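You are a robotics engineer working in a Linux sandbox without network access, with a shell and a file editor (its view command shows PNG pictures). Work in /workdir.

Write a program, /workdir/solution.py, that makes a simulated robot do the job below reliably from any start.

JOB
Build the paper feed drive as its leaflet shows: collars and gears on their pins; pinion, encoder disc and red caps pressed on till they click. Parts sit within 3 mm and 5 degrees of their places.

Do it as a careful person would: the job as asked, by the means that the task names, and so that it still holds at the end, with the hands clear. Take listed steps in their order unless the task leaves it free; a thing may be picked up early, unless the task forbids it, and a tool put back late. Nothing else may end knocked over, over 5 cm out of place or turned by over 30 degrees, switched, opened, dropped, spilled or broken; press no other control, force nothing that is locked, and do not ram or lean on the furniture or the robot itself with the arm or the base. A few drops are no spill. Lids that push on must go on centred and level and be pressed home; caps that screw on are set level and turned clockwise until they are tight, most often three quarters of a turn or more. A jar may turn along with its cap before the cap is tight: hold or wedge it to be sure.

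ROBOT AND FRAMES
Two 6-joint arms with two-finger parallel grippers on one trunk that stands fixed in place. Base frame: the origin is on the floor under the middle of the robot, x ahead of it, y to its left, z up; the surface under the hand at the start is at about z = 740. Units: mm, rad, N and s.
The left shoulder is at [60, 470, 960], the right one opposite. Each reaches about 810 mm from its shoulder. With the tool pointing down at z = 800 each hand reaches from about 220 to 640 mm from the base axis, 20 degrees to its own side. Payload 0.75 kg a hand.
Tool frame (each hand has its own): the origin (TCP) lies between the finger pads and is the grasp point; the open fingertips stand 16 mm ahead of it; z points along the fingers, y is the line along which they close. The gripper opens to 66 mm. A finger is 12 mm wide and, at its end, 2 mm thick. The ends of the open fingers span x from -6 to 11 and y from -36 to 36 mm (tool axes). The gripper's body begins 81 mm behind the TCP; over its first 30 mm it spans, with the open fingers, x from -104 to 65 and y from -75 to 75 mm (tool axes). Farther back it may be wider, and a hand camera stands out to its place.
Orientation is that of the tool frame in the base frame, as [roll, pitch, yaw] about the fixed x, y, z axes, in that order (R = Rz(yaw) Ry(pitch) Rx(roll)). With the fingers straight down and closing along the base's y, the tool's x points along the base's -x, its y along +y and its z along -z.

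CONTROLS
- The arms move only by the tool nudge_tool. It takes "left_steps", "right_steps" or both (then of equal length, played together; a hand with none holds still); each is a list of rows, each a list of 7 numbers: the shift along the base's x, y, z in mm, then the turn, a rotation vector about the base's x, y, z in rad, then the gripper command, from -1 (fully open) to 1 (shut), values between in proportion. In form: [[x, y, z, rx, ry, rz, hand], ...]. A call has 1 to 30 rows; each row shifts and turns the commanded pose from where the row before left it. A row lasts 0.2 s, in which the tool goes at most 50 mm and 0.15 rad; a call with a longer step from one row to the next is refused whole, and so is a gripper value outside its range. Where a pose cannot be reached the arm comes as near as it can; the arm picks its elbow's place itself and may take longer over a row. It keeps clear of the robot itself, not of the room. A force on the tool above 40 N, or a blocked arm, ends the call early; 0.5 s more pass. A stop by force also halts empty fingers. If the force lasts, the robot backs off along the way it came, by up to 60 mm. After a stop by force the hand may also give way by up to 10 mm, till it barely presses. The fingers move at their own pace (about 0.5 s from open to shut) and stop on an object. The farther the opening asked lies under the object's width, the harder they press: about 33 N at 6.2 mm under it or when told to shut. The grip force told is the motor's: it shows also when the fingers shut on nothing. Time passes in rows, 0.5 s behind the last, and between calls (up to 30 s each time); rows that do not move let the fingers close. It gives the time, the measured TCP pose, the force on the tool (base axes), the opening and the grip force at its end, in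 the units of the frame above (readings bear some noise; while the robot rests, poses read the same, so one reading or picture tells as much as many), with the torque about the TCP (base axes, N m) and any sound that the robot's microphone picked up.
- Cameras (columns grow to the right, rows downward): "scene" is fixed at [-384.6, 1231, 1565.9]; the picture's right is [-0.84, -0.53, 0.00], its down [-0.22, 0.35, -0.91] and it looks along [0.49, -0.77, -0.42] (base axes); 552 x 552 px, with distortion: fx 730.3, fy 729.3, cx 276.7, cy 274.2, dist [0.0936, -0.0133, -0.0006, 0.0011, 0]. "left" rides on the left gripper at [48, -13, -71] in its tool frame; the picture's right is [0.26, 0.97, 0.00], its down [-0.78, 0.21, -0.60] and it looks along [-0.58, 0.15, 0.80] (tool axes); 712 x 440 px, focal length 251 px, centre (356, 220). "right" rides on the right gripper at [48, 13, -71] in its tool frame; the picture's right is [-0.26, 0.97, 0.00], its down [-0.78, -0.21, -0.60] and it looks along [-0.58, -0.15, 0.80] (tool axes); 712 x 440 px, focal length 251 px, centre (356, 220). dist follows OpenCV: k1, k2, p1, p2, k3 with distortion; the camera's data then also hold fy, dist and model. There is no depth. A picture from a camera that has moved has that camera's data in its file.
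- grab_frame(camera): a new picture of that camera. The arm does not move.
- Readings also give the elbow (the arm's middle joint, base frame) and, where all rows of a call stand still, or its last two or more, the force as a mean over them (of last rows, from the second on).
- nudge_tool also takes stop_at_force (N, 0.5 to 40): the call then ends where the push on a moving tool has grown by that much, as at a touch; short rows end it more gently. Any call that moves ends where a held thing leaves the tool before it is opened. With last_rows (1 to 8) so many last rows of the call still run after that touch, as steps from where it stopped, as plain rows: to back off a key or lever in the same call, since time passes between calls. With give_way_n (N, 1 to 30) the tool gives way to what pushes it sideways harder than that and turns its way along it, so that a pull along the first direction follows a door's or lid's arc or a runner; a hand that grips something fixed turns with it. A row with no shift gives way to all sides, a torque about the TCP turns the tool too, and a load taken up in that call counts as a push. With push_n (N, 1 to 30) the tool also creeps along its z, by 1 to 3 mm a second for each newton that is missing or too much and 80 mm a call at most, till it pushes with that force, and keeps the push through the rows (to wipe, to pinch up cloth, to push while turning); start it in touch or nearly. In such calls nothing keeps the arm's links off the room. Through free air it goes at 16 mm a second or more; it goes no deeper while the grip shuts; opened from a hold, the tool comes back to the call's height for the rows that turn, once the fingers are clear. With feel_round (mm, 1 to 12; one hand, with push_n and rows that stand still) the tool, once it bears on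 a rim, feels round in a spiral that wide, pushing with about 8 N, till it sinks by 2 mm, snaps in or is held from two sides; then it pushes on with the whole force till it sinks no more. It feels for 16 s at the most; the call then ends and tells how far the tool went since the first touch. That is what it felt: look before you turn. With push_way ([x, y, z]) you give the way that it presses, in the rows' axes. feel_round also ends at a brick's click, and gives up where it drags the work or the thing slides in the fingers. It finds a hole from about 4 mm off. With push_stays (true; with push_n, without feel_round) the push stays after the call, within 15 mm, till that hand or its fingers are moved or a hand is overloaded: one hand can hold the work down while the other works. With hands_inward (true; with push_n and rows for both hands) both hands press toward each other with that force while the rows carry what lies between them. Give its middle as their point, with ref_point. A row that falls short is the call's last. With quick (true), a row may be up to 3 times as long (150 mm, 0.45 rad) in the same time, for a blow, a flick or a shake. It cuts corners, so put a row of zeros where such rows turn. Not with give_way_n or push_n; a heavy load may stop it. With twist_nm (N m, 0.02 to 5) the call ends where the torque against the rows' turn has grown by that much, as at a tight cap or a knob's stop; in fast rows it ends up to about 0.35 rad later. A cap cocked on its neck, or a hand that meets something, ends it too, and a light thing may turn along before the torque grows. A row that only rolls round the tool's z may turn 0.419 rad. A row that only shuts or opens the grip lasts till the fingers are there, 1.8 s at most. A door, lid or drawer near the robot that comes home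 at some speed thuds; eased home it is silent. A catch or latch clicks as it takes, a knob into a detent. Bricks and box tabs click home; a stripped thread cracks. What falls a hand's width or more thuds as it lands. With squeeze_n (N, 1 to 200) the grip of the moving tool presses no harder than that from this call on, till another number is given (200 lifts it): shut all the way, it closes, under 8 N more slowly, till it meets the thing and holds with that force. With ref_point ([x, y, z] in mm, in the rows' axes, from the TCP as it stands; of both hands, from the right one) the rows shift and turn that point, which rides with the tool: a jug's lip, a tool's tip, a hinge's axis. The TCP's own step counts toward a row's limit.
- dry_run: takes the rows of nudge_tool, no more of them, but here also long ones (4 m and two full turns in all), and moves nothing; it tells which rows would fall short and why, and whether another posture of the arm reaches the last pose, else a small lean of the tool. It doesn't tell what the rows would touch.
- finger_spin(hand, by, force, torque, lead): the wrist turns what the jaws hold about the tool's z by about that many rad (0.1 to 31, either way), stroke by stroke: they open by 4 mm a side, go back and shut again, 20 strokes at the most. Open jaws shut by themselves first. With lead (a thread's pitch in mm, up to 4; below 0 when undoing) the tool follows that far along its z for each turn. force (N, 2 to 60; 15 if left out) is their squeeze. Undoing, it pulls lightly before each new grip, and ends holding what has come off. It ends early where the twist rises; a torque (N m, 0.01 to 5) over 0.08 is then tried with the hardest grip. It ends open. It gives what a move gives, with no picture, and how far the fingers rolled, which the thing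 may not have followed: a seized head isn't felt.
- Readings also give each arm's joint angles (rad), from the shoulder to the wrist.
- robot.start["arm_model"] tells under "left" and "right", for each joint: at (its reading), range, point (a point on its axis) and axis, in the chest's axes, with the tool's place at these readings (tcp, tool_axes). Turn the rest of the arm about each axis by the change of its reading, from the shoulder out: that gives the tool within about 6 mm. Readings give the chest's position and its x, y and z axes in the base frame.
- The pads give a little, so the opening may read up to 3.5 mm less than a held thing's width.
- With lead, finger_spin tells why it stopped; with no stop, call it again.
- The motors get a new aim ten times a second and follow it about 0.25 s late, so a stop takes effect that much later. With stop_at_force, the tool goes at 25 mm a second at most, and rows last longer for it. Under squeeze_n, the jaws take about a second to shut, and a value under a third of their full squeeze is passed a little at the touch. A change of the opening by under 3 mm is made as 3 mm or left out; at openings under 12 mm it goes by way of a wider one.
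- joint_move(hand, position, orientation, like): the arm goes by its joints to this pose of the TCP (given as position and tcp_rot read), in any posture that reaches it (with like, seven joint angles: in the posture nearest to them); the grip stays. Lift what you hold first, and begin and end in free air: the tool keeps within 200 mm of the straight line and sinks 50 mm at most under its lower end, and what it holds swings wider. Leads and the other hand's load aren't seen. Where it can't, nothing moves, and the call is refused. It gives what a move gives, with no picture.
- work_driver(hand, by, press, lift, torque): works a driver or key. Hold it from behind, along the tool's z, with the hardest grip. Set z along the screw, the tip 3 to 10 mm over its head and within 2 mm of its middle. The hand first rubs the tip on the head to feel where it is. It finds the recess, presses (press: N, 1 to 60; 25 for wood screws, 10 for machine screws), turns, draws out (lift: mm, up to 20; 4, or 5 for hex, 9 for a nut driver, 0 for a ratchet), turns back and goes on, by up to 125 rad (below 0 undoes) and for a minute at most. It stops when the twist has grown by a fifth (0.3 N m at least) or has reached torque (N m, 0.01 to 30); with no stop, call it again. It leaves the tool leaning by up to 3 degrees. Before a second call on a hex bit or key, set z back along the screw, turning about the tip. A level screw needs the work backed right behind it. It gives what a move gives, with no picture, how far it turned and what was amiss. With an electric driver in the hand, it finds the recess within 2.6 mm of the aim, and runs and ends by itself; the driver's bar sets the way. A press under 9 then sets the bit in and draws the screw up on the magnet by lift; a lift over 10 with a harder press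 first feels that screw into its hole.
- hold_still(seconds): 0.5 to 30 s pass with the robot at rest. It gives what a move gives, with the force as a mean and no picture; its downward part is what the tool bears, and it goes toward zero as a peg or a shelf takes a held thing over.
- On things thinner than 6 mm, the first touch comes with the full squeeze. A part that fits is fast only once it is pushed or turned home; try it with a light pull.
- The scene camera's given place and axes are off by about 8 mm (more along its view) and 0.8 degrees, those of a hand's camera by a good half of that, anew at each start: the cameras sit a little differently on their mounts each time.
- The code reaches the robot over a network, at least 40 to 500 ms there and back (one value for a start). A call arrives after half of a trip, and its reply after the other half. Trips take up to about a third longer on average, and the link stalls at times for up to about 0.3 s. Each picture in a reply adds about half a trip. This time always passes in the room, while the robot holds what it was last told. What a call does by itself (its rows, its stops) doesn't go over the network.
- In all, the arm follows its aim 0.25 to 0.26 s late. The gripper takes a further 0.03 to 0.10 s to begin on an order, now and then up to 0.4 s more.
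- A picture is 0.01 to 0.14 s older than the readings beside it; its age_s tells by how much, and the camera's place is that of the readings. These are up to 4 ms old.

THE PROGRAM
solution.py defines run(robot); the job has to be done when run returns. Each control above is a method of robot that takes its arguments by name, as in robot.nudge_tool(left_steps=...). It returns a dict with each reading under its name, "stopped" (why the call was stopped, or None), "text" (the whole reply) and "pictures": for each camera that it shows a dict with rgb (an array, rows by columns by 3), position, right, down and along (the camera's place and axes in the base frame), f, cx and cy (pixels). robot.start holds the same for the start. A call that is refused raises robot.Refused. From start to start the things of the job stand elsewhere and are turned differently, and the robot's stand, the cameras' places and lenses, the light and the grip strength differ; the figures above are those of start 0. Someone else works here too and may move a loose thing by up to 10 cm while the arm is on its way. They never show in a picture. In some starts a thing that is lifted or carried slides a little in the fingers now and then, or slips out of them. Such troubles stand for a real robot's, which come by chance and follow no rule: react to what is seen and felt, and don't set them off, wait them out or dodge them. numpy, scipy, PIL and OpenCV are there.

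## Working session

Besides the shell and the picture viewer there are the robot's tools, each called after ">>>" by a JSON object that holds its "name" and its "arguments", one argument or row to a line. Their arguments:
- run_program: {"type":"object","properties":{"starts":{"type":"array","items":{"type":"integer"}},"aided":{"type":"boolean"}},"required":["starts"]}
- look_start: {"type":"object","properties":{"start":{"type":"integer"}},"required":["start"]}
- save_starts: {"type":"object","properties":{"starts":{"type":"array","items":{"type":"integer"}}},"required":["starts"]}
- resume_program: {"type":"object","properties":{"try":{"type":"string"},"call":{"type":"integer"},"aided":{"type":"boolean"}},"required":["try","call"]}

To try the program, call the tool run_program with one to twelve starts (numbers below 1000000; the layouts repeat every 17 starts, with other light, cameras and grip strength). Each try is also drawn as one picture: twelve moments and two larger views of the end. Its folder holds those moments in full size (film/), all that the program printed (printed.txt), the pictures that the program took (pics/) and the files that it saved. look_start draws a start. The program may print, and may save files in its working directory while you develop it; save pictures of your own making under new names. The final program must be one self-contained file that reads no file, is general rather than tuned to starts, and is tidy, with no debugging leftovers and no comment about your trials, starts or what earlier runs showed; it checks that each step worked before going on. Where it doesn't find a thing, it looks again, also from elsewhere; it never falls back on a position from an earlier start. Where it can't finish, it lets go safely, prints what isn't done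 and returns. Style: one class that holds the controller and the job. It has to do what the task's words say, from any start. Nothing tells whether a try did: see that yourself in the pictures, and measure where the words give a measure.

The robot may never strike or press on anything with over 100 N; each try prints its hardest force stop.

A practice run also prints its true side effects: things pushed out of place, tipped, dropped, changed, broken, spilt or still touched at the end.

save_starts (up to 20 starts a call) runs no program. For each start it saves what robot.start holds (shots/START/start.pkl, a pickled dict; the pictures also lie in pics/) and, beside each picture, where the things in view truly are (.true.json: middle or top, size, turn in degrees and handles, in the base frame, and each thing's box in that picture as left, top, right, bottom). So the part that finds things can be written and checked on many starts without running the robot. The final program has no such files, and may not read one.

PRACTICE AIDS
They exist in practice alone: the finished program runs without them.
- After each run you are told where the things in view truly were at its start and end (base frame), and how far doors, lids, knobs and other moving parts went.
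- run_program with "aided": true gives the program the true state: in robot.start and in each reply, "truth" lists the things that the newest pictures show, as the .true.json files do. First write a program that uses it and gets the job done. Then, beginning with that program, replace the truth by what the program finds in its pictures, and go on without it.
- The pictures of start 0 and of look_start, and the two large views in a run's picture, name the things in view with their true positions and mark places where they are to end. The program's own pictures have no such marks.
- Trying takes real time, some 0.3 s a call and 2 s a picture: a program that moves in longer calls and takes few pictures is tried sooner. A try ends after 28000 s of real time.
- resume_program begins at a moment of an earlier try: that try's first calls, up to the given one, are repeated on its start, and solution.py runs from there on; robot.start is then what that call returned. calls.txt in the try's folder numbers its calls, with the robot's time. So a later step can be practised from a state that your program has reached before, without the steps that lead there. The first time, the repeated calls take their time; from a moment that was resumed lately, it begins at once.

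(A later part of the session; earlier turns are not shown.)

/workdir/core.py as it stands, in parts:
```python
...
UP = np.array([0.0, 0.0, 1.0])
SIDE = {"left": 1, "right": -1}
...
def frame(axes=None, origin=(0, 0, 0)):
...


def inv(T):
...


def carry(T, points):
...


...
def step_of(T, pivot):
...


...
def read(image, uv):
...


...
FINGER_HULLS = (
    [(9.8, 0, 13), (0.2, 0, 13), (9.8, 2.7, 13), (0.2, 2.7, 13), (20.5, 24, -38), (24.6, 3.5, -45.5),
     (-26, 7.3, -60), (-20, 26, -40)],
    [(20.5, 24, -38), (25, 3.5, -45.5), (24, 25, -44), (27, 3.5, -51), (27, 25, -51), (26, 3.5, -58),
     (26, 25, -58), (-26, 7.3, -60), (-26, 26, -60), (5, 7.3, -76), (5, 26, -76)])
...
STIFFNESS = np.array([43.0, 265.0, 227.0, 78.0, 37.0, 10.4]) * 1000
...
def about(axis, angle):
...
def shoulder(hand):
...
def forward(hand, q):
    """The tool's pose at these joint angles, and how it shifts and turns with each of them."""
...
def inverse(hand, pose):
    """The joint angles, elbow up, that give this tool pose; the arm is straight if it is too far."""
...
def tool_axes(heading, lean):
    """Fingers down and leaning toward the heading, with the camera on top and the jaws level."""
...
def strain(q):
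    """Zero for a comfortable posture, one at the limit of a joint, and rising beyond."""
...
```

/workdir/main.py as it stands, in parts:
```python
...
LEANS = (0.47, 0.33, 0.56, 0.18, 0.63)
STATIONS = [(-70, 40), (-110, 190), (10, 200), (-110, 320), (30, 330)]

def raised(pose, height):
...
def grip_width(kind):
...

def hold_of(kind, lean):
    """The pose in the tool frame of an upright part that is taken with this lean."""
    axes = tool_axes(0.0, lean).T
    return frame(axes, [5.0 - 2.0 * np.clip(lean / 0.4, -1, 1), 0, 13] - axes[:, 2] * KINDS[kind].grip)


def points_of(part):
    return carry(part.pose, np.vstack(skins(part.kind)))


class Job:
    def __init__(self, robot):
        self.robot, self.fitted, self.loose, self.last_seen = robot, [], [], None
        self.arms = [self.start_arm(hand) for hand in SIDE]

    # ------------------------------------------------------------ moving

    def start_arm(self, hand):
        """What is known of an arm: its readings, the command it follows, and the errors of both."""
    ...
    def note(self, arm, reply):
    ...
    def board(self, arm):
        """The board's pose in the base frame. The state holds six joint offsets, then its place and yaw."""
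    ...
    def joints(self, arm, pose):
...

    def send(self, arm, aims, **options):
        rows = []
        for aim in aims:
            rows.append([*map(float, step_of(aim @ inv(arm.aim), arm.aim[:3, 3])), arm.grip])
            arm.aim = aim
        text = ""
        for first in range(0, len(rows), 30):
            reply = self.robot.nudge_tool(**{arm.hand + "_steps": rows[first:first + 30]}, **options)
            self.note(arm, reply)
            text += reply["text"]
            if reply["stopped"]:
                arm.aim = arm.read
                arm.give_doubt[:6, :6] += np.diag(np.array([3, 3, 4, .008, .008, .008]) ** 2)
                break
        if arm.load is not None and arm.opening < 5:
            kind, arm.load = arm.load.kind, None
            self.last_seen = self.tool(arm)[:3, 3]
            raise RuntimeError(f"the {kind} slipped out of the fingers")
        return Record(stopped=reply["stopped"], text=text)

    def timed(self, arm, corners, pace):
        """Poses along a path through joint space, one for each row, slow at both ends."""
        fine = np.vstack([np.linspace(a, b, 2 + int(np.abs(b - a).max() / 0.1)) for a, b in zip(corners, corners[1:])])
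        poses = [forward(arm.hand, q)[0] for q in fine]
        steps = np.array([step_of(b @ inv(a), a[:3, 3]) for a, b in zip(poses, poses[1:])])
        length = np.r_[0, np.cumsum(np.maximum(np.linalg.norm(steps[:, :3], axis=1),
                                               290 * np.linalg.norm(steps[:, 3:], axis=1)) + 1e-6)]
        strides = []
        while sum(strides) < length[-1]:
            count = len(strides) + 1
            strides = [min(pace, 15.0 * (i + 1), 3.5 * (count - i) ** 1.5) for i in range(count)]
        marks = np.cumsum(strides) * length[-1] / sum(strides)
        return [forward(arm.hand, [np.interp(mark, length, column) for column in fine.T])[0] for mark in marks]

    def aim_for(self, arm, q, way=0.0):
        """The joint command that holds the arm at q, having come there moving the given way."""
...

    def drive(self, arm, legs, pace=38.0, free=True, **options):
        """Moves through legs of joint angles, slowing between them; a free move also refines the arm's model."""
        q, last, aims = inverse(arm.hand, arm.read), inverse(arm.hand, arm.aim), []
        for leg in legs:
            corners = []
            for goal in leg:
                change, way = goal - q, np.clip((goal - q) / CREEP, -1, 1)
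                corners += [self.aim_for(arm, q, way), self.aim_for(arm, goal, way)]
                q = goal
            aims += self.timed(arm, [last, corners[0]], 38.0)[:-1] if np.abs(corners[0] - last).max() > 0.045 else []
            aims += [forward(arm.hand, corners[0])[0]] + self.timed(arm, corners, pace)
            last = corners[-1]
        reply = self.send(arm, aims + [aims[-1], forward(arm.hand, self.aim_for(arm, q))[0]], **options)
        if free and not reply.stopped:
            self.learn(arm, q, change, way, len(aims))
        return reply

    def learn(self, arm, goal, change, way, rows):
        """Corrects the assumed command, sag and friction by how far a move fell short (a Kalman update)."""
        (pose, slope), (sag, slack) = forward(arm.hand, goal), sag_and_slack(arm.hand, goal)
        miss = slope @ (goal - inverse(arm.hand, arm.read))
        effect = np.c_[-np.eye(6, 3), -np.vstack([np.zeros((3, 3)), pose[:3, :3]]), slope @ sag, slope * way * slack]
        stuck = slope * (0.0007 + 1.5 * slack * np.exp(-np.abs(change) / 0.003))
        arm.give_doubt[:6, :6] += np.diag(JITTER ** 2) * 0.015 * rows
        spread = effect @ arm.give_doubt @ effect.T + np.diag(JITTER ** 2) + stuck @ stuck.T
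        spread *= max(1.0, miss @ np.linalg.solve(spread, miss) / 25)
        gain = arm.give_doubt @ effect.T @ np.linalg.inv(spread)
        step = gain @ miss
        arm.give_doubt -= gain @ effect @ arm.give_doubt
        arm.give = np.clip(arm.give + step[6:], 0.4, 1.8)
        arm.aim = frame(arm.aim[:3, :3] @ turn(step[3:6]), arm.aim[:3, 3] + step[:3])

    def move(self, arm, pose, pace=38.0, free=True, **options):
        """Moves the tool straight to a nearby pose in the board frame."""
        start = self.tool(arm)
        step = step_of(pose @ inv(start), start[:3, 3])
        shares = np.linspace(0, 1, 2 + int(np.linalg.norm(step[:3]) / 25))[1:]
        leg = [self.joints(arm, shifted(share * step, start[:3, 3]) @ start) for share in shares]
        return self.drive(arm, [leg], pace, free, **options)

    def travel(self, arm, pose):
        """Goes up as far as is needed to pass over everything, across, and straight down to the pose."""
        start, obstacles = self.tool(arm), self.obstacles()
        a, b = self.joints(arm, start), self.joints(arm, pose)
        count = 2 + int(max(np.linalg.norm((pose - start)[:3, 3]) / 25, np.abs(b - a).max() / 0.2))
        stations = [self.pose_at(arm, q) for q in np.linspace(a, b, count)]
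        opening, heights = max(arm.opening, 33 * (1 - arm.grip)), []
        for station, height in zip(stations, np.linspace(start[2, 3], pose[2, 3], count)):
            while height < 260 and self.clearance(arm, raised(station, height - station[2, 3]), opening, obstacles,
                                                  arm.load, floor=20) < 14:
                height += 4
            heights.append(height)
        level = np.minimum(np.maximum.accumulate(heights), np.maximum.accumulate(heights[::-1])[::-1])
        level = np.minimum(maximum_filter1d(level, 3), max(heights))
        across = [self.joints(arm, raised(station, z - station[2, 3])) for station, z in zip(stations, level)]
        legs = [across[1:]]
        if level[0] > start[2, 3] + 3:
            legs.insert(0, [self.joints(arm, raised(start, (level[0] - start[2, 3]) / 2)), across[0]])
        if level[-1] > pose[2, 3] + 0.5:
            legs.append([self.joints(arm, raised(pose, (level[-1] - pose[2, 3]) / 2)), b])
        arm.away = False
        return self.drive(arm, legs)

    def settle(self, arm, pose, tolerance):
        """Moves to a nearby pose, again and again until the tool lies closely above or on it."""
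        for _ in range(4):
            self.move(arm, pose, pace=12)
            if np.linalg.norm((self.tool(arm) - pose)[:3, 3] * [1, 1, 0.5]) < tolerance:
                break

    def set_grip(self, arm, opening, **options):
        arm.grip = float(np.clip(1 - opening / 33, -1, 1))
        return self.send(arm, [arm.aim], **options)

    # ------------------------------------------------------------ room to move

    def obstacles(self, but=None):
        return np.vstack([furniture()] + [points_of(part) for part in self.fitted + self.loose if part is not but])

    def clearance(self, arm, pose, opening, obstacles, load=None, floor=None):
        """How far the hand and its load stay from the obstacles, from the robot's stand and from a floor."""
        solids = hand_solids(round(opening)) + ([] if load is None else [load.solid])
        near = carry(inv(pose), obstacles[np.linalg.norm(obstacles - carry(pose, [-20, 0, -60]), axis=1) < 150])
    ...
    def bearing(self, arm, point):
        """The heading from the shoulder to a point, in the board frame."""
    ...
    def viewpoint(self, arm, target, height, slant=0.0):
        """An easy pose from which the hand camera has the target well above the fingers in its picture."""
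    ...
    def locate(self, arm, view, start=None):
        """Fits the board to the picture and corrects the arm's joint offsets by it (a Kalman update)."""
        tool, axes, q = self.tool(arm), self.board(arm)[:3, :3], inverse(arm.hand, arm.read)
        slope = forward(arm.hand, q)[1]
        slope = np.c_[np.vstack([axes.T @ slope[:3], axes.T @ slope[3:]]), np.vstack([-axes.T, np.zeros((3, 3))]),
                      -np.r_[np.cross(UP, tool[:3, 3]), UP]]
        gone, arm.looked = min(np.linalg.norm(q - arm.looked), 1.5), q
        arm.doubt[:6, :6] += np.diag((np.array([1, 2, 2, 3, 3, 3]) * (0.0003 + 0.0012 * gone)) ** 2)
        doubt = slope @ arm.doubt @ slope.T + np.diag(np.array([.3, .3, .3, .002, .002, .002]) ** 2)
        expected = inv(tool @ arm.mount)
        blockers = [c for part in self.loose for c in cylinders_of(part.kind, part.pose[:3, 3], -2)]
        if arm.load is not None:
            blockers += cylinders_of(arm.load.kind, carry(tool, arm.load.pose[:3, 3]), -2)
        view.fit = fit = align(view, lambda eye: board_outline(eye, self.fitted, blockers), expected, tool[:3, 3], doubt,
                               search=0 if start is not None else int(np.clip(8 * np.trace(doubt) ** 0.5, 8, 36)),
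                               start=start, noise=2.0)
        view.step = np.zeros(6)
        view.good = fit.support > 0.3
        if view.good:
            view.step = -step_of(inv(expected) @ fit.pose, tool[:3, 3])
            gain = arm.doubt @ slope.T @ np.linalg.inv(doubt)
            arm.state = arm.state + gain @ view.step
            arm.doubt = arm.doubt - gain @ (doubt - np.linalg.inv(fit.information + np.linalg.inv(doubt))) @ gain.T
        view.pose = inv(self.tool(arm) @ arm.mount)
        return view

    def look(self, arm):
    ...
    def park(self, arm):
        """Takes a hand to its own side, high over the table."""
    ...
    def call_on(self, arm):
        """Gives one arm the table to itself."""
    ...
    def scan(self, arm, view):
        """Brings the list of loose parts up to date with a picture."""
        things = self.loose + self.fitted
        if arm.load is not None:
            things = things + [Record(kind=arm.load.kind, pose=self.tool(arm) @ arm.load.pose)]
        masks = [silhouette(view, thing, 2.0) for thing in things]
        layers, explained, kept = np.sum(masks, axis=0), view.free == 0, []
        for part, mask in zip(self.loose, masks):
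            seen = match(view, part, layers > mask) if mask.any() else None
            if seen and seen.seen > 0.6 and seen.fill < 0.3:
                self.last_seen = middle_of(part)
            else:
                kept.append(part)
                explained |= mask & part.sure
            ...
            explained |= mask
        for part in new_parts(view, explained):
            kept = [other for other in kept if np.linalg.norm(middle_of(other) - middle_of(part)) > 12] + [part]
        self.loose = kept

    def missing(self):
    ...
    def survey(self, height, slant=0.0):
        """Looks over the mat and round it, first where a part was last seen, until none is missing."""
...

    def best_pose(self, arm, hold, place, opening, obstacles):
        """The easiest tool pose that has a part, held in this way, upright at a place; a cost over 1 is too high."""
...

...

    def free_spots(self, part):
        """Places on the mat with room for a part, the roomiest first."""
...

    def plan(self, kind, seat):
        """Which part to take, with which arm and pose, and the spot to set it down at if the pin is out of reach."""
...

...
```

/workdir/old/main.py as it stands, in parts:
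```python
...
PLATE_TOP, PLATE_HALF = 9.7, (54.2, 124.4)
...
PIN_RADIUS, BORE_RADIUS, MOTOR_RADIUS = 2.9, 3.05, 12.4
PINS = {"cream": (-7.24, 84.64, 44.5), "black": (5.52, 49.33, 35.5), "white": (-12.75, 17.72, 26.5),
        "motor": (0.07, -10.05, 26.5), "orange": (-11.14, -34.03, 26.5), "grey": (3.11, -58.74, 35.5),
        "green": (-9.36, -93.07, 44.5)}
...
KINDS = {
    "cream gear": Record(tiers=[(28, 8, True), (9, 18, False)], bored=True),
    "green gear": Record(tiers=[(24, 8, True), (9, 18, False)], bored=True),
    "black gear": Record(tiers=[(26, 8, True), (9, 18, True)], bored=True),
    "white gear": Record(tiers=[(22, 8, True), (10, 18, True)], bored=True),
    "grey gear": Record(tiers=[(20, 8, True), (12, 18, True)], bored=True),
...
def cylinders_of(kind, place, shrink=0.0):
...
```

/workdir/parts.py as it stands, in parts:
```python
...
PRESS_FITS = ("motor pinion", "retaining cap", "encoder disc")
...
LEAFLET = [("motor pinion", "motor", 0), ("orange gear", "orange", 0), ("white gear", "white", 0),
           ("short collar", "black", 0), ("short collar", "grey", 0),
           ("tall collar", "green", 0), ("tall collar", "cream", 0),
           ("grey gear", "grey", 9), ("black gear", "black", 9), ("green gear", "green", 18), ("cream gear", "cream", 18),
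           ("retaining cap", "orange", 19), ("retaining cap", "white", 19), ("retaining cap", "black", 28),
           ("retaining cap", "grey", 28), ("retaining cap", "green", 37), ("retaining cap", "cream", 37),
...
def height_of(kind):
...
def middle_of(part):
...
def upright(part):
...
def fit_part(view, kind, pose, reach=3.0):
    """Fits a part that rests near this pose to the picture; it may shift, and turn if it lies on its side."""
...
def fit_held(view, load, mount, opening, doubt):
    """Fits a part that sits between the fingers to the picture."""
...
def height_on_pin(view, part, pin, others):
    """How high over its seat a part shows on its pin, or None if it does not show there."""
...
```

```bash
cd /workdir && cat > tmp/mkmain.py <<'E'
s=open('old/main2.py').read()
def rep(a,b):
    global s
    assert s.count(a)==1,(s.count(a),a)
    s=s.replace(a,b)
def between(a,b,new):
    global s
    i=s.index(a); j=s.index(b,i) if b else len(s); s=s[:i]+new+s[j:]
rep('''STATIONS = [''','''QUARTER = np.pi / 2
# Ways to handle a fallen part: the lean of the fingers, its pitch when taken and its pitch when let go.
STANDING_UP = [(0.6, -QUARTER, -0.2), (0.5, -QUARTER, -0.28), (0.38, -QUARTER, -0.36),
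               (-0.8, QUARTER, 0.22), (-0.65, QUARTER, 0.34)]
SHIFTING = [(0.45, -QUARTER, -QUARTER), (0.15, -QUARTER, -QUARTER), (-0.15, QUARTER, QUARTER), (-0.45, QUARTER, QUARTER)]
TIPPING = [(0.55, np.pi, -1.9), (0.4, np.pi, -2.0)]
STATIONS = [''')
between('def hold_of','def points_of','''def hold_of(kind, lean, pitch=0.0):
    """The pose in the tool frame of a part that is taken with this lean; it stands, lies or is upside down."""
    axes = tool_axes(0.0, lean).T
    tips = np.array([5.0 - 2.0 * np.clip(lean / 0.4, -1, 1), 0, 13])
    if abs(np.sin(pitch)) > 0.5:
        foot = [-7.3 * np.sign(pitch), 0, KINDS[kind].tiers[0][0] - 3.8]
    else:
        foot = [0, 0, height_of(kind) * (abs(pitch) > 1) - KINDS[kind].grip]
    return frame(axes @ about(1, pitch), tips + axes @ foot)


def footing(kind, hold, pitch):
    """The pose in the tool frame of the ground under a held part when that is pitched by this much."""
    axes, points = hold[:3, :3] @ about(1, -pitch), points_of(Record(kind=kind, pose=hold))
    middle, tips = carry(hold, UP * height_of(kind) / 2), np.array(FINGER_HULLS[0])[:2]
    lowest = min((points @ axes[:, 2]).min(), (tips @ axes[:, 2]).min() - 0.3)
    return frame(axes, middle + axes[:, 2] * (lowest - middle @ axes[:, 2]))


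def posed(kind, middle, heading, pitch):
    axes = about(2, heading) @ about(1, pitch)
    return frame(axes, middle - axes[:, 2] * height_of(kind) / 2)


def heading_of(tool):
    return np.arctan2(tool[0, 1], -tool[1, 1])


def ground_of(part):
    return np.array([*middle_of(part)[:2], points_of(part)[:, 2].min()])


''')
rep('''        self.arms = [self.start_arm(hand) for hand in SIDE]
''','''        self.arms = [self.start_arm(hand) for hand in SIDE]
        self.busy, self.clicked = self.arms[0], False
''')
between('    def send(','    def timed(','''    def send(self, arm, aims, **options):
        """Commands one pose for each row; tells whether the robot stopped short."""
        rows, self.busy = [], arm
        for aim in aims:
            rows.append([*map(float, step_of(aim @ inv(arm.aim), arm.aim[:3, 3])), arm.grip])
            arm.aim = aim
        for first in range(0, len(rows), 30):
            reply = self.robot.nudge_tool(**{arm.hand + "_steps": rows[first:first + 30]}, **options)
            self.note(arm, reply)
            self.clicked |= "snap" in reply["text"] or "click" in reply["text"]
            if reply["stopped"]:
                arm.aim = arm.read
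                arm.give_doubt[:6, :6] += np.diag(np.array([8, 8, 12, .02, .02, .02]) ** 2)
            if arm.load is not None and arm.opening < grip_width(arm.load.kind) - 4:
                kind, arm.load, self.last_seen = arm.load.kind, None, self.tool(arm)[:3, 3]
                if first + 30 < len(rows) and not reply["stopped"]:
                    arm.aim = aims[first + 29]
                raise RuntimeError(f"the {kind} slipped out of the fingers")
            if reply["stopped"]:
                return True
        return False

''')
between('        reply = self.send(arm, aims + [aims[-1]','    def learn(','''        arm.away = False
        stopped = self.send(arm, aims + [aims[-1], forward(arm.hand, self.aim_for(arm, q))[0]])
        if free and stopped:
            raise RuntimeError(f"the {arm.hand} arm was stopped on its way")
        if free:
            self.learn(arm, q, change, way, len(aims))

''')
rep('def drive(self, arm, legs, pace=38.0, free=True, **options):','def drive(self, arm, legs, pace=38.0, free=True):')
rep('''        spread *= max(1.0, miss @ np.linalg.solve(spread, miss) / 25)
        gain = arm.give_doubt @ effect.T @ np.linalg.inv(spread)
        step = gain @ miss
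        arm.give_doubt -= gain @ effect @ arm.give_doubt
''','''        surprise = max(1.0, miss @ np.linalg.solve(spread, miss) / 25)
        gain = arm.give_doubt @ effect.T @ np.linalg.inv(spread * surprise)
        step = gain @ miss
        arm.give_doubt -= gain @ effect @ arm.give_doubt
        if surprise > 3:
            unexplained = np.linalg.solve(effect[:, :6], miss)
            arm.give_doubt[:6, :6] += np.outer(unexplained, unexplained)
''')
rep('def move(self, arm, pose, pace=38.0, free=True, **options):','def move(self, arm, pose, pace=38.0, free=True):')
rep('        return self.drive(arm, [leg], pace, free, **options)','        self.drive(arm, [leg], pace, free)')
rep('''        arm.away = False
        return self.drive(arm, legs)
''','''        self.drive(arm, legs)
''')
between('    def set_grip(','    # ------------------------------------------------------------ room','''    def push(self, arm, pose, force):
        """Bears straight down with a force while the tool is at a pose: each joint's aim lies off by its torque."""
        q = self.joints(arm, pose)
        torque = -force * forward(arm.hand, q)[1][2]
        aim = self.aim_for(arm, q, np.clip(torque / 200, -1, 1)) + torque / STIFFNESS
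        aims = self.timed(arm, [inverse(arm.hand, arm.aim), aim], 8)
        return self.send(arm, aims + aims[-1:] * 2)

    def ease(self, arm):
        """Takes the force off and leaves the tool where it is."""
        eased = self.aim_for(arm, inverse(arm.hand, arm.read))
        self.send(arm, self.timed(arm, [inverse(arm.hand, arm.aim), eased], 15))

    def set_grip(self, arm, opening):
        arm.grip = float(np.clip(1 - opening / 33, -1, 1))
        self.send(arm, [arm.aim])

''')
rep('def send(self, arm, aims, **options):','def send(self, arm, aims):')
rep('rows[first:first + 30]}, **options)','rows[first:first + 30]})')
rep("view.good = fit.support > 0.3","view.good = fit.support > 0.3 and fit.count > 12")
rep('''        blockers = [c for part in self.loose for c in cylinders_of(part.kind, part.pose[:3, 3], -2)]''','''        blockers = [c for part in self.loose for c in cylinders_of(part.kind, ground_of(part), -2)]''')
rep('''            kept = [other for other in kept if np.linalg.norm(middle_of(other) - middle_of(part)) > 12] + [part]
''','''            kept = [other for other in kept if np.linalg.norm(middle_of(other) - middle_of(part)) > 12] + [part]
''')
between('    def best_pose(','    def free_spots(','''    def best_pose(self, arm, ground, place, opening, obstacles, headings=None):
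        """The easiest tool pose that has a level frame, given in the tool's, at a place; a cost over 1 is too high."""
        near = obstacles[np.linalg.norm(obstacles - place, axis=1) < 190]
        side, backward = SIDE[arm.hand], ground[2, 0] < -0.05
        outward, best = self.bearing(arm, place) + np.pi * backward, (99.0, None)
        if headings is None:
            asides, liking = sorted(np.arange(-2.4, 2.5, 0.13), key=lambda aside: abs(aside - 0.4)), 1.0
        else:
            asides, liking = (side * (np.array(headings) - outward) + np.pi) % (2 * np.pi) - np.pi, 0.2
        for aside in asides:
            pose = frame(about(2, outward + aside * side), place) @ inv(ground)
            cost = liking * (0.1 * abs(aside - 0.4) + 0.35 * (aside < 0 and not backward))
            if cost < best[0]:
                cost += 0.7 * max(strain(self.joints(arm, raised(pose, z))) for z in (0, 50))
            if cost < best[0]:
                cost += 0.03 * max(0.0, 5.5 - self.clearance(arm, pose, opening, near)) ** 2
            if cost < best[0]:
                best = cost, pose
        return best

    def ways(self, kind, place, opening, obstacles, among=None):
        """For each arm and lean that can hold a part upright at a place: the cost and the tool's pose."""
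        found = {}
        for index, lean in product(range(len(self.arms)), LEANS) if among is None else among:
            cost, pose = self.best_pose(self.arms[index], hold_of(kind, lean), place, opening, obstacles)
            if cost < 1:
                found[index, lean] = Record(cost=cost + 0.4 * abs(lean - LEANS[0]), pose=pose)
        return found

    def ways_to_take(self, part, among=None):
        return self.ways(part.kind, part.pose[:3, 3], grip_width(part.kind) + 10, self.obstacles(part), among)

''')
between('    def plan(',None,open('tmp/tail.py').read())
open('main.py','w').write(s)
E
cat > tmp/tail.py <<'E'
    def relays(self, part, at_pin, seat):
        """Plans that set a standing part down where an arm can take it to its pin."""
        kind, taking, obstacles, plans = part.kind, self.ways_to_take(part), self.obstacles(part), []
        for spot in sorted(self.free_spots(part), key=lambda spot: abs(spot[1] - seat[1]))[:12] if taking else []:
            onward = self.ways(kind, spot, grip_width(kind) + 14, obstacles, at_pin)
            for key, way in self.ways(kind, spot, grip_width(kind) + 14, obstacles, taking).items() if onward else []:
                cost = way.cost + taking[key].cost + min(onward[k].cost + at_pin[k].cost for k in onward)
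                plans.append(Record(cost=cost, arm=self.arms[key[0]], part=part, pose=taking[key].pose,
                                    pitch=0.0, spot=spot, pitch_after=0.0))
        return plans

    def turnings(self, part, choices):
        """Plans that take a part in one of these ways and let it go on a free spot well within the arm's reach."""
        kind, axis, obstacles, plans = part.kind, part.pose[:3, 2], self.obstacles(part), []
        spots = self.free_spots(part)[:14]
        for arm, (lean, pitch, pitch_after) in product(self.arms, choices):
            hold, headings = hold_of(kind, lean, pitch), None
            if abs(axis[2]) < 0.5:
                headings = np.arctan2(axis[1], axis[0]) + np.pi * (pitch < 0) + np.pi * np.arange(1 + KINDS[kind].bored)
            cost, pose = self.best_pose(arm, footing(kind, hold, pitch), ground_of(part), grip_width(kind) + 10, obstacles, headings)
            for spot in spots if cost < 1 else []:
                putting, _ = self.best_pose(arm, footing(kind, hold, pitch_after), spot, grip_width(kind) + 14, obstacles)
                reach = np.linalg.norm((carry(self.board(arm), spot) - shoulder(arm.hand))[:2])
                if putting < 1:
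                    plans.append(Record(cost=cost + putting + abs(reach - 470) / 400 + 0.15 * arm.away, arm=arm, part=part,
                                        pose=pose, pitch=pitch, spot=spot, pitch_after=pitch_after))
        return plans

    def options(self, kind, seat):
        """Lists of plans for a part of this kind, from the most direct to the most roundabout."""
        at_pin = self.ways(kind, seat + release_height(kind, seat), grip_width(kind) + 7, self.obstacles())
        parts = [part for part in self.loose if part.kind == kind and part.sure]
        standing = [part for part in parts if upright(part)]
        yield [Record(cost=way.cost + at_pin[key].cost + 0.15 * self.arms[key[0]].away, arm=self.arms[key[0]],
                      part=part, pose=way.pose, pitch=0.0, spot=None)
               for part in standing for key, way in self.ways_to_take(part, at_pin).items()]
        for part in standing:
            yield self.relays(part, at_pin, seat)
        for part in parts:
            if abs(part.pose[2, 2]) < 0.5:
                yield self.turnings(part, STANDING_UP)
                yield self.turnings(part, SHIFTING)
            elif not upright(part):
                yield self.turnings(part, TIPPING)
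        for part in parts:
            for other in sorted(self.loose, key=lambda other: np.linalg.norm(middle_of(other) - middle_of(part)))[1:4]:
                if other.sure and upright(other) and np.linalg.norm(middle_of(other) - middle_of(part)) < 70:
                    yield self.turnings(other, [(lean, 0.0, 0.0) for lean in LEANS])

    def plan(self, kind, seat):
        """Which part to take, with which arm and pose, and where to set it down unless it goes to its pin."""
        for plans in self.options(kind, seat):
            if plans:
                return min(plans, key=lambda plan: plan.cost)
        for part in self.loose:
            part.sure &= part.kind != kind
        raise RuntimeError(f"no way was found to take the {kind} to its pin")

    # ------------------------------------------------------------ handling

    def take(self, arm, part, pose, pitch):
        """Closes in on a part, looking twice on the way, and grips it."""
        kind, width = part.kind, grip_width(part.kind)
        roomy = self.clearance(arm, pose, width + 15, self.obstacles(part)) > 3.5
        self.call_on(arm)
        arm.grip = 1 - (width + (15 if roomy else 10)) / 33
        self.travel(arm, raised(pose, 42))
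        for height in (16, 2.5):
            view = self.look(arm)
            self.scan(arm, view)
            seen = fit_part(view, kind, part.pose)
            if seen.fit.support < 0.36 or not any(part is other for other in self.loose):
                self.doubt_part(part, f"the {kind} is no longer where it was")
            pose, part.pose = seen.pose @ inv(part.pose) @ pose, seen.pose
            if self.clearance(arm, pose, arm.opening, self.obstacles(part)) < 0 or strain(self.joints(arm, pose)) > 1.6:
                raise RuntimeError(f"there is no room to take the {kind} this way")
            self.settle(arm, raised(pose, height), 1.2 + 0.15 * height)
        self.move(arm, pose, pace=8, free=False)
        self.set_grip(arm, 0)
        tool = self.tool(arm)
        load = Record(kind=kind, pose=inv(tool) @ posed(kind, middle_of(part), heading_of(tool), pitch))
        if abs(arm.opening - width) > 3 or self.fit_load(arm, load, self.look(arm), [2, 2, .5, .003, .003]) < 0.36:
            self.doubt_part(part, f"the fingers did not close on the {kind}")
        arm.load, self.loose = load, [other for other in self.loose if other is not part]

    def doubt_part(self, part, why):
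        part.sure, self.last_seen = False, middle_of(part)
        raise RuntimeError(why)

    def fit_load(self, arm, load, view, doubt=(1, 1, .5, .01, .01)):
        """Measures how a part sits between the fingers, allowing that it may have slid; gives the fit's support."""
        fit = fit_held(view, load, arm.mount, arm.opening, doubt)
        slid = fit_held(view, load, arm.mount, arm.opening, (3, 1, 4, .02, .15))
        if slid.support > fit.support + 0.08:
            fit = slid
        if fit.support > 0.36:
            load.pose = arm.mount @ fit.pose
        load.solid = ConvexHull(points_of(load))
        return fit.support

    def load_at(self, arm):
        return carry(self.tool(arm), arm.load.pose[:3, 3])

    def holding(self, arm, place, like):
        """The tool pose, headed like another one, that has the held part upright at a place."""
        return frame(about(2, heading_of(like)), place) @ inv(arm.load.pose)

    def let_go(self, arm, room):
        """Opens the fingers by some room and lifts them off."""
        width, arm.load = arm.opening if arm.load is None else grip_width(arm.load.kind), None
        self.set_grip(arm, width + room)
        self.move(arm, raised(self.tool(arm), 12), pace=8, free=False)

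    def set_down(self, arm, spot, pitch):
        """Puts the held part on a free spot of the mat, pitched by so much; it then tips to its nearest rest."""
        kind = arm.load.kind
        _, pose = self.best_pose(arm, footing(kind, arm.load.pose, pitch), spot, grip_width(kind) + 14, self.obstacles())
        self.travel(arm, raised(pose, 30))
        view = self.look(arm)
        self.fit_load(arm, arm.load, view)
        self.scan(arm, view)
        pose = frame(about(2, heading_of(pose)), spot) @ inv(footing(kind, arm.load.pose, pitch))
        if self.clearance(arm, pose, arm.opening + 10, self.obstacles(), arm.load) < 1:
            raise RuntimeError(f"there is no room to set the {kind} down")
        self.settle(arm, raised(pose, 5), 2.5)
        self.move(arm, raised(pose, -2), pace=4, free=False)
        rest = QUARTER * round(pitch / QUARTER)
        middle = carry(self.tool(arm) @ arm.load.pose, UP * height_of(kind) / 2)
        middle[2] = KINDS[kind].tiers[0][0] if rest else height_of(kind) / 2
        part = Record(kind=kind, pose=posed(kind, middle, heading_of(pose), rest), sure=pitch == 0)
        self.loose.append(part)
        self.last_seen = middle
        self.let_go(arm, 10)
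        self.move(arm, raised(self.tool(arm), 45))
        self.scan(arm, self.look(arm))
        return part

    def sink(self, arm, goal, like):
        """Lowers the held part along its pin by short ways, with a light straight push where it sticks."""
        pushes, stride = [2.5, 4.0], 8.0
        while self.load_at(arm)[2] > goal[2] + 2.5:
            level = self.load_at(arm)[2]
            target = max(goal[2], level - stride)
            self.move(arm, self.holding(arm, [*goal[:2], target], like), pace=6, free=False)
            place, stride = self.load_at(arm), 16.0
            if place[2] > (level + target) / 2 and place[2] > goal[2] + 2.5:
                if not pushes or np.linalg.norm((place - goal)[:2]) > 3:
                    break
                self.push(arm, self.holding(arm, [*goal[:2], place[2]], like), pushes.pop(0))
                stride = 8.0

    def thread(self, arm, pin, seat):
        """Lowers the held part lightly onto a pin, from slightly different places until it slides down."""
        kind, top = arm.load.kind, np.array([*PINS[pin][:2], PLATE_TOP + PINS[pin][2] + 1.5])
        obstacles, opening, outward = self.obstacles(), grip_width(kind) + 7, about(2, self.bearing(arm, top))
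        lowest = seat + release_height(kind, seat)
        _, like = self.best_pose(arm, arm.load.pose, lowest, opening, obstacles)
        self.travel(arm, self.holding(arm, top + UP * 12, like))
        for shift in ((-0.8, 0), (-1.3, 0), (-0.8, 0.9), (-0.8, -0.9), (-2.2, 0), (0.3, 0), (-1.5, 1.6), (-1.5, -1.6)):
            self.fit_load(arm, arm.load, self.look(arm))
            pose = self.holding(arm, lowest, like)
            if self.clearance(arm, pose, arm.opening, obstacles) < 0 or strain(self.joints(arm, pose)) > 1.6:
                raise RuntimeError(f"the {kind} has shifted too far in the fingers")
            aim = self.holding(arm, top + outward[:, :2] @ shift, like)
            self.settle(arm, raised(aim, 3), 0.9)
            self.move(arm, raised(aim, -6), pace=4, free=False)
            if 1.5 < top[2] - self.load_at(arm)[2] < 4.5:
                self.push(arm, self.holding(arm, [*top[:2], self.load_at(arm)[2]], like), 2.5)
            if top[2] - self.load_at(arm)[2] > 4.0:
                goal = seat + UP * (kind not in PRESS_FITS)
                while goal[2] < lowest[2] + 9 and self.clearance(arm, self.holding(arm, goal, like), opening, obstacles) < 1.5:
                    goal = goal + 2 * UP
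                self.sink(arm, goal, like)
                if self.load_at(arm)[2] < max(top[2] - 9, seat[2] + 5):
                    return like
            self.move(arm, raised(aim, 6), pace=12, free=False)
        raise RuntimeError(f"the {kind} would not go onto its pin")

    def press(self, arm, pose, forces):
        """Pushes down at a pose, harder and harder, until something clicks or the tool slides off."""
        for force in forces:
            off = (self.tool(arm) - pose)[:3, 3]
            if self.clicked or np.hypot(*off[:2]) > 4 or self.push(arm, raised(pose, off[2]), force):
                break
        self.ease(arm)

    def press_on_top(self, arm, part, height, like, forces):
        """Presses a part down its pin with the fingertips, on both sides of the pin if that stands out."""
        top = part.pose[:3, 3] + UP * (height + height_of(part.kind))
        pose = frame(like[:3, :3], top - like[:3, :3] @ FINGER_HULLS[0][1])
        arm.grip = 1 - 14 / 33
        self.travel(arm, raised(pose, 16))
        self.look(arm)
        self.settle(arm, raised(pose, 3.5), 0.9)
        self.set_grip(arm, 2 * PIN_RADIUS + 1.5 if KINDS[part.kind].bored else 0)
        self.move(arm, raised(pose, -2), pace=4, free=False)
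        self.press(arm, pose, forces)
        self.let_go(arm, 7)

    def inspect(self, arm, part, pin, like):
        """How high over its seat a part sits, or None if it is not on its pin; a second look is from elsewhere."""
        self.travel(arm, frame(like[:3, :3], part.pose[:3, 3] + UP * 75 - 65 * about(2, heading_of(like))[:, 0]))
        view = self.look(arm)
        height = height_on_pin(view, part, pin, self.fitted[:-1])
        if height is None or height > 3.5:
            self.travel(arm, self.viewpoint(arm, middle_of(part), 140, 0.6)[1])
            view = self.look(arm)
            height = height_on_pin(view, part, pin, self.fitted[:-1])
        self.scan(arm, view)
        return height

    def mount(self, arm, pin, seat):
        """Puts the held part on its pin, presses it if it is to click, and checks that it sits there."""
        kind, self.clicked = arm.load.kind, False
        part = Record(kind=kind, pose=frame(None, seat))
        try:
            like = self.thread(arm, pin, seat)
            if kind in PRESS_FITS:
                self.press(arm, self.holding(arm, seat, like), (8, 13, 18, 22))
        except RuntimeError as trouble:
            if arm.load is not None or np.linalg.norm((self.tool(arm)[:3, 3] - seat)[:2]) > 15:
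                raise
            print(trouble)
        like = self.tool(arm)
        self.let_go(arm, 7)
        self.fitted.append(part)
        try:
            for _ in range(3):
                height = self.inspect(arm, part, pin, like)
                if height is None:
                    break
                if height < 3.5 and (self.clicked or kind not in PRESS_FITS):
                    return
                self.press_on_top(arm, part, max(height, 0), like, (8, 16, 22, 27, 31, 34) if kind in PRESS_FITS else (3, 6))
        except RuntimeError as trouble:
            print(trouble)
        self.fitted.pop()
        self.last_seen = seat
        raise RuntimeError(f"the {kind} does not sit on its pin")

    def recover(self, arm):
        """Brings a hand into the free, empty, after something went wrong."""
        if arm.doubt is None:
            return
        if arm.load is None and arm.grip > 0.9:
            self.set_grip(arm, arm.opening + 10)
        tool = self.tool(arm)
        if tool[2, 3] < 90:
            self.move(arm, raised(tool, max(20, 70 - tool[2, 3])), pace=12, free=False)
        self.move(arm, raised(self.tool(arm), 10), pace=12)
        if arm.load is not None:
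            kind, choices = arm.load.kind, []
            for spot, pitch in product(self.free_spots(arm.load)[:14], (0.0, -0.25, 0.25, -QUARTER, QUARTER)):
                cost, _ = self.best_pose(arm, footing(kind, arm.load.pose, pitch), spot, arm.opening + 14, self.obstacles())
                choices.append((cost + np.linalg.norm(spot) / 600 + 0.5 * abs(pitch), spot, pitch))
            self.set_down(arm, *min(choices, key=lambda choice: choice[0])[1:]).sure = False

    # ------------------------------------------------------------ the job

    def advance(self, failures):
        """Makes one move toward the leaflet's next step."""
        kind, pin, level = LEAFLET[len(self.fitted)]
        seat = np.array([*PINS[pin][:2], PLATE_TOP + level])
        if self.arms[1].doubt is None:
            self.call_on(self.arms[1])
        if self.missing():
            self.survey(210 - 20 * (failures % 3), 0.3 * (failures % 2))
        if self.arms[0].doubt is None:
            self.call_on(self.arms[0])
        plan = self.plan(kind, seat)
        self.take(plan.arm, plan.part, plan.pose, plan.pitch)
        if plan.spot is None:
            self.mount(plan.arm, pin, seat)
        else:
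            self.set_down(plan.arm, plan.spot, plan.pitch_after)

    def build(self):
        for arm in self.arms:
            self.park(arm)
        moves, failures, troubled = 0, 0, False
        while len(self.fitted) < len(LEAFLET) and moves < 20 and failures < 10:
            done = len(self.fitted)
            try:
                if troubled:
                    self.recover(self.busy)
                troubled = False
                self.advance(failures)
            except (RuntimeError, self.robot.Refused) as trouble:
                print(trouble)
                troubled = True
            moves, failures = (0, 0) if len(self.fitted) > done else (moves + 1, failures + troubled)
        self.finish(troubled)

    def finish(self, troubled):
        """Leaves the hands empty and clear, and tells what is not done."""
        try:
            if troubled:
                self.recover(self.busy)
            for arm in sorted(self.arms, key=lambda arm: arm is not self.busy):
                self.park(arm)
        except (RuntimeError, self.robot.Refused) as trouble:
            print(trouble)
        for kind, pin, _ in LEAFLET[len(self.fitted):]:
            print(f"not done: the {kind} on the {pin} pin")
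E
python3 - <<'E'
s=open('/workdir/tmp/mkmain.py').read()
s=s.replace("def heading_of(tool):","""def release_height(kind, seat):
    \"\"\"How far over its seat the fingers may let a part go.\"\"\"
    return UP * 6 * (seat[2] < 15 and kind not in PRESS_FITS)


def heading_of(tool):""")
open('/workdir/tmp/mkmain.py','w').write(s)
E
python3 tmp/mkmain.py && python3 -c "import main" && cat tmp/plan.py
```

```text
import sys; sys.path.insert(0,'/workdir/tmp')
from v import *
from main import *
import time
R=pickle.load(open('tmp/det.pkl','rb'))
def make(L):
    o,th=TR[L]; s=Job.__new__(Job); s.fitted=[]; s.last_seen=None
    s.arms=[Record(hand=h,state=np.r_[np.zeros(6),o,0],away=True,doubt=1,load=None) for h in SIDE]
    s.loose=[Record(kind=t['name'],pose=frame(None,[t['centre'][0]-o[0],t['centre'][1]-o[1],t['foot_top_z'][0]-746 if not t['tilt'] else -6]),sure=True) for t in th if t['name'] in KINDS]
    for r in R:
        if r['st']%17==L and r['sure'] and r['kind']=='retaining cap' and all(np.linalg.norm(r['c']-middle_of(p))>10 for p in s.loose): s.loose.append(Record(kind=r['kind'],pose=r['pose'],sure=True))
    return s
if __name__=='__main__':
  for L in map(int,sys.argv[1:]):
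    s=make(L); out=[]; t0=time.time()
    for kind,pin,level in LEAFLET:
        seat=np.array([*PINS[pin][:2],PLATE_TOP+level]); txt=''
        for k in range(3):
            p=s.plan(kind,seat)
            if p is None: txt+='NONE' if any(q.kind==kind for q in s.loose) else '-'; break
            txt+=f"{p.arm.hand[0]}{np.arccos(-p.pose[2,2])*100:.0f}:{p.cost:.1f}"
            for a in s.arms: a.away=a is not p.arm
            if p.spot is None: s.loose=[q for q in s.loose if q is not p.part]; break
            p.part.pose=frame(None,p.spot); txt+='>'
        s.fitted.append(Record(kind=kind,pose=frame(None,seat))); out.append(txt)
    print(L,TR[L][0][:2],f'{time.time()-t0:.0f}s',' '.join(out),flush=True)
```

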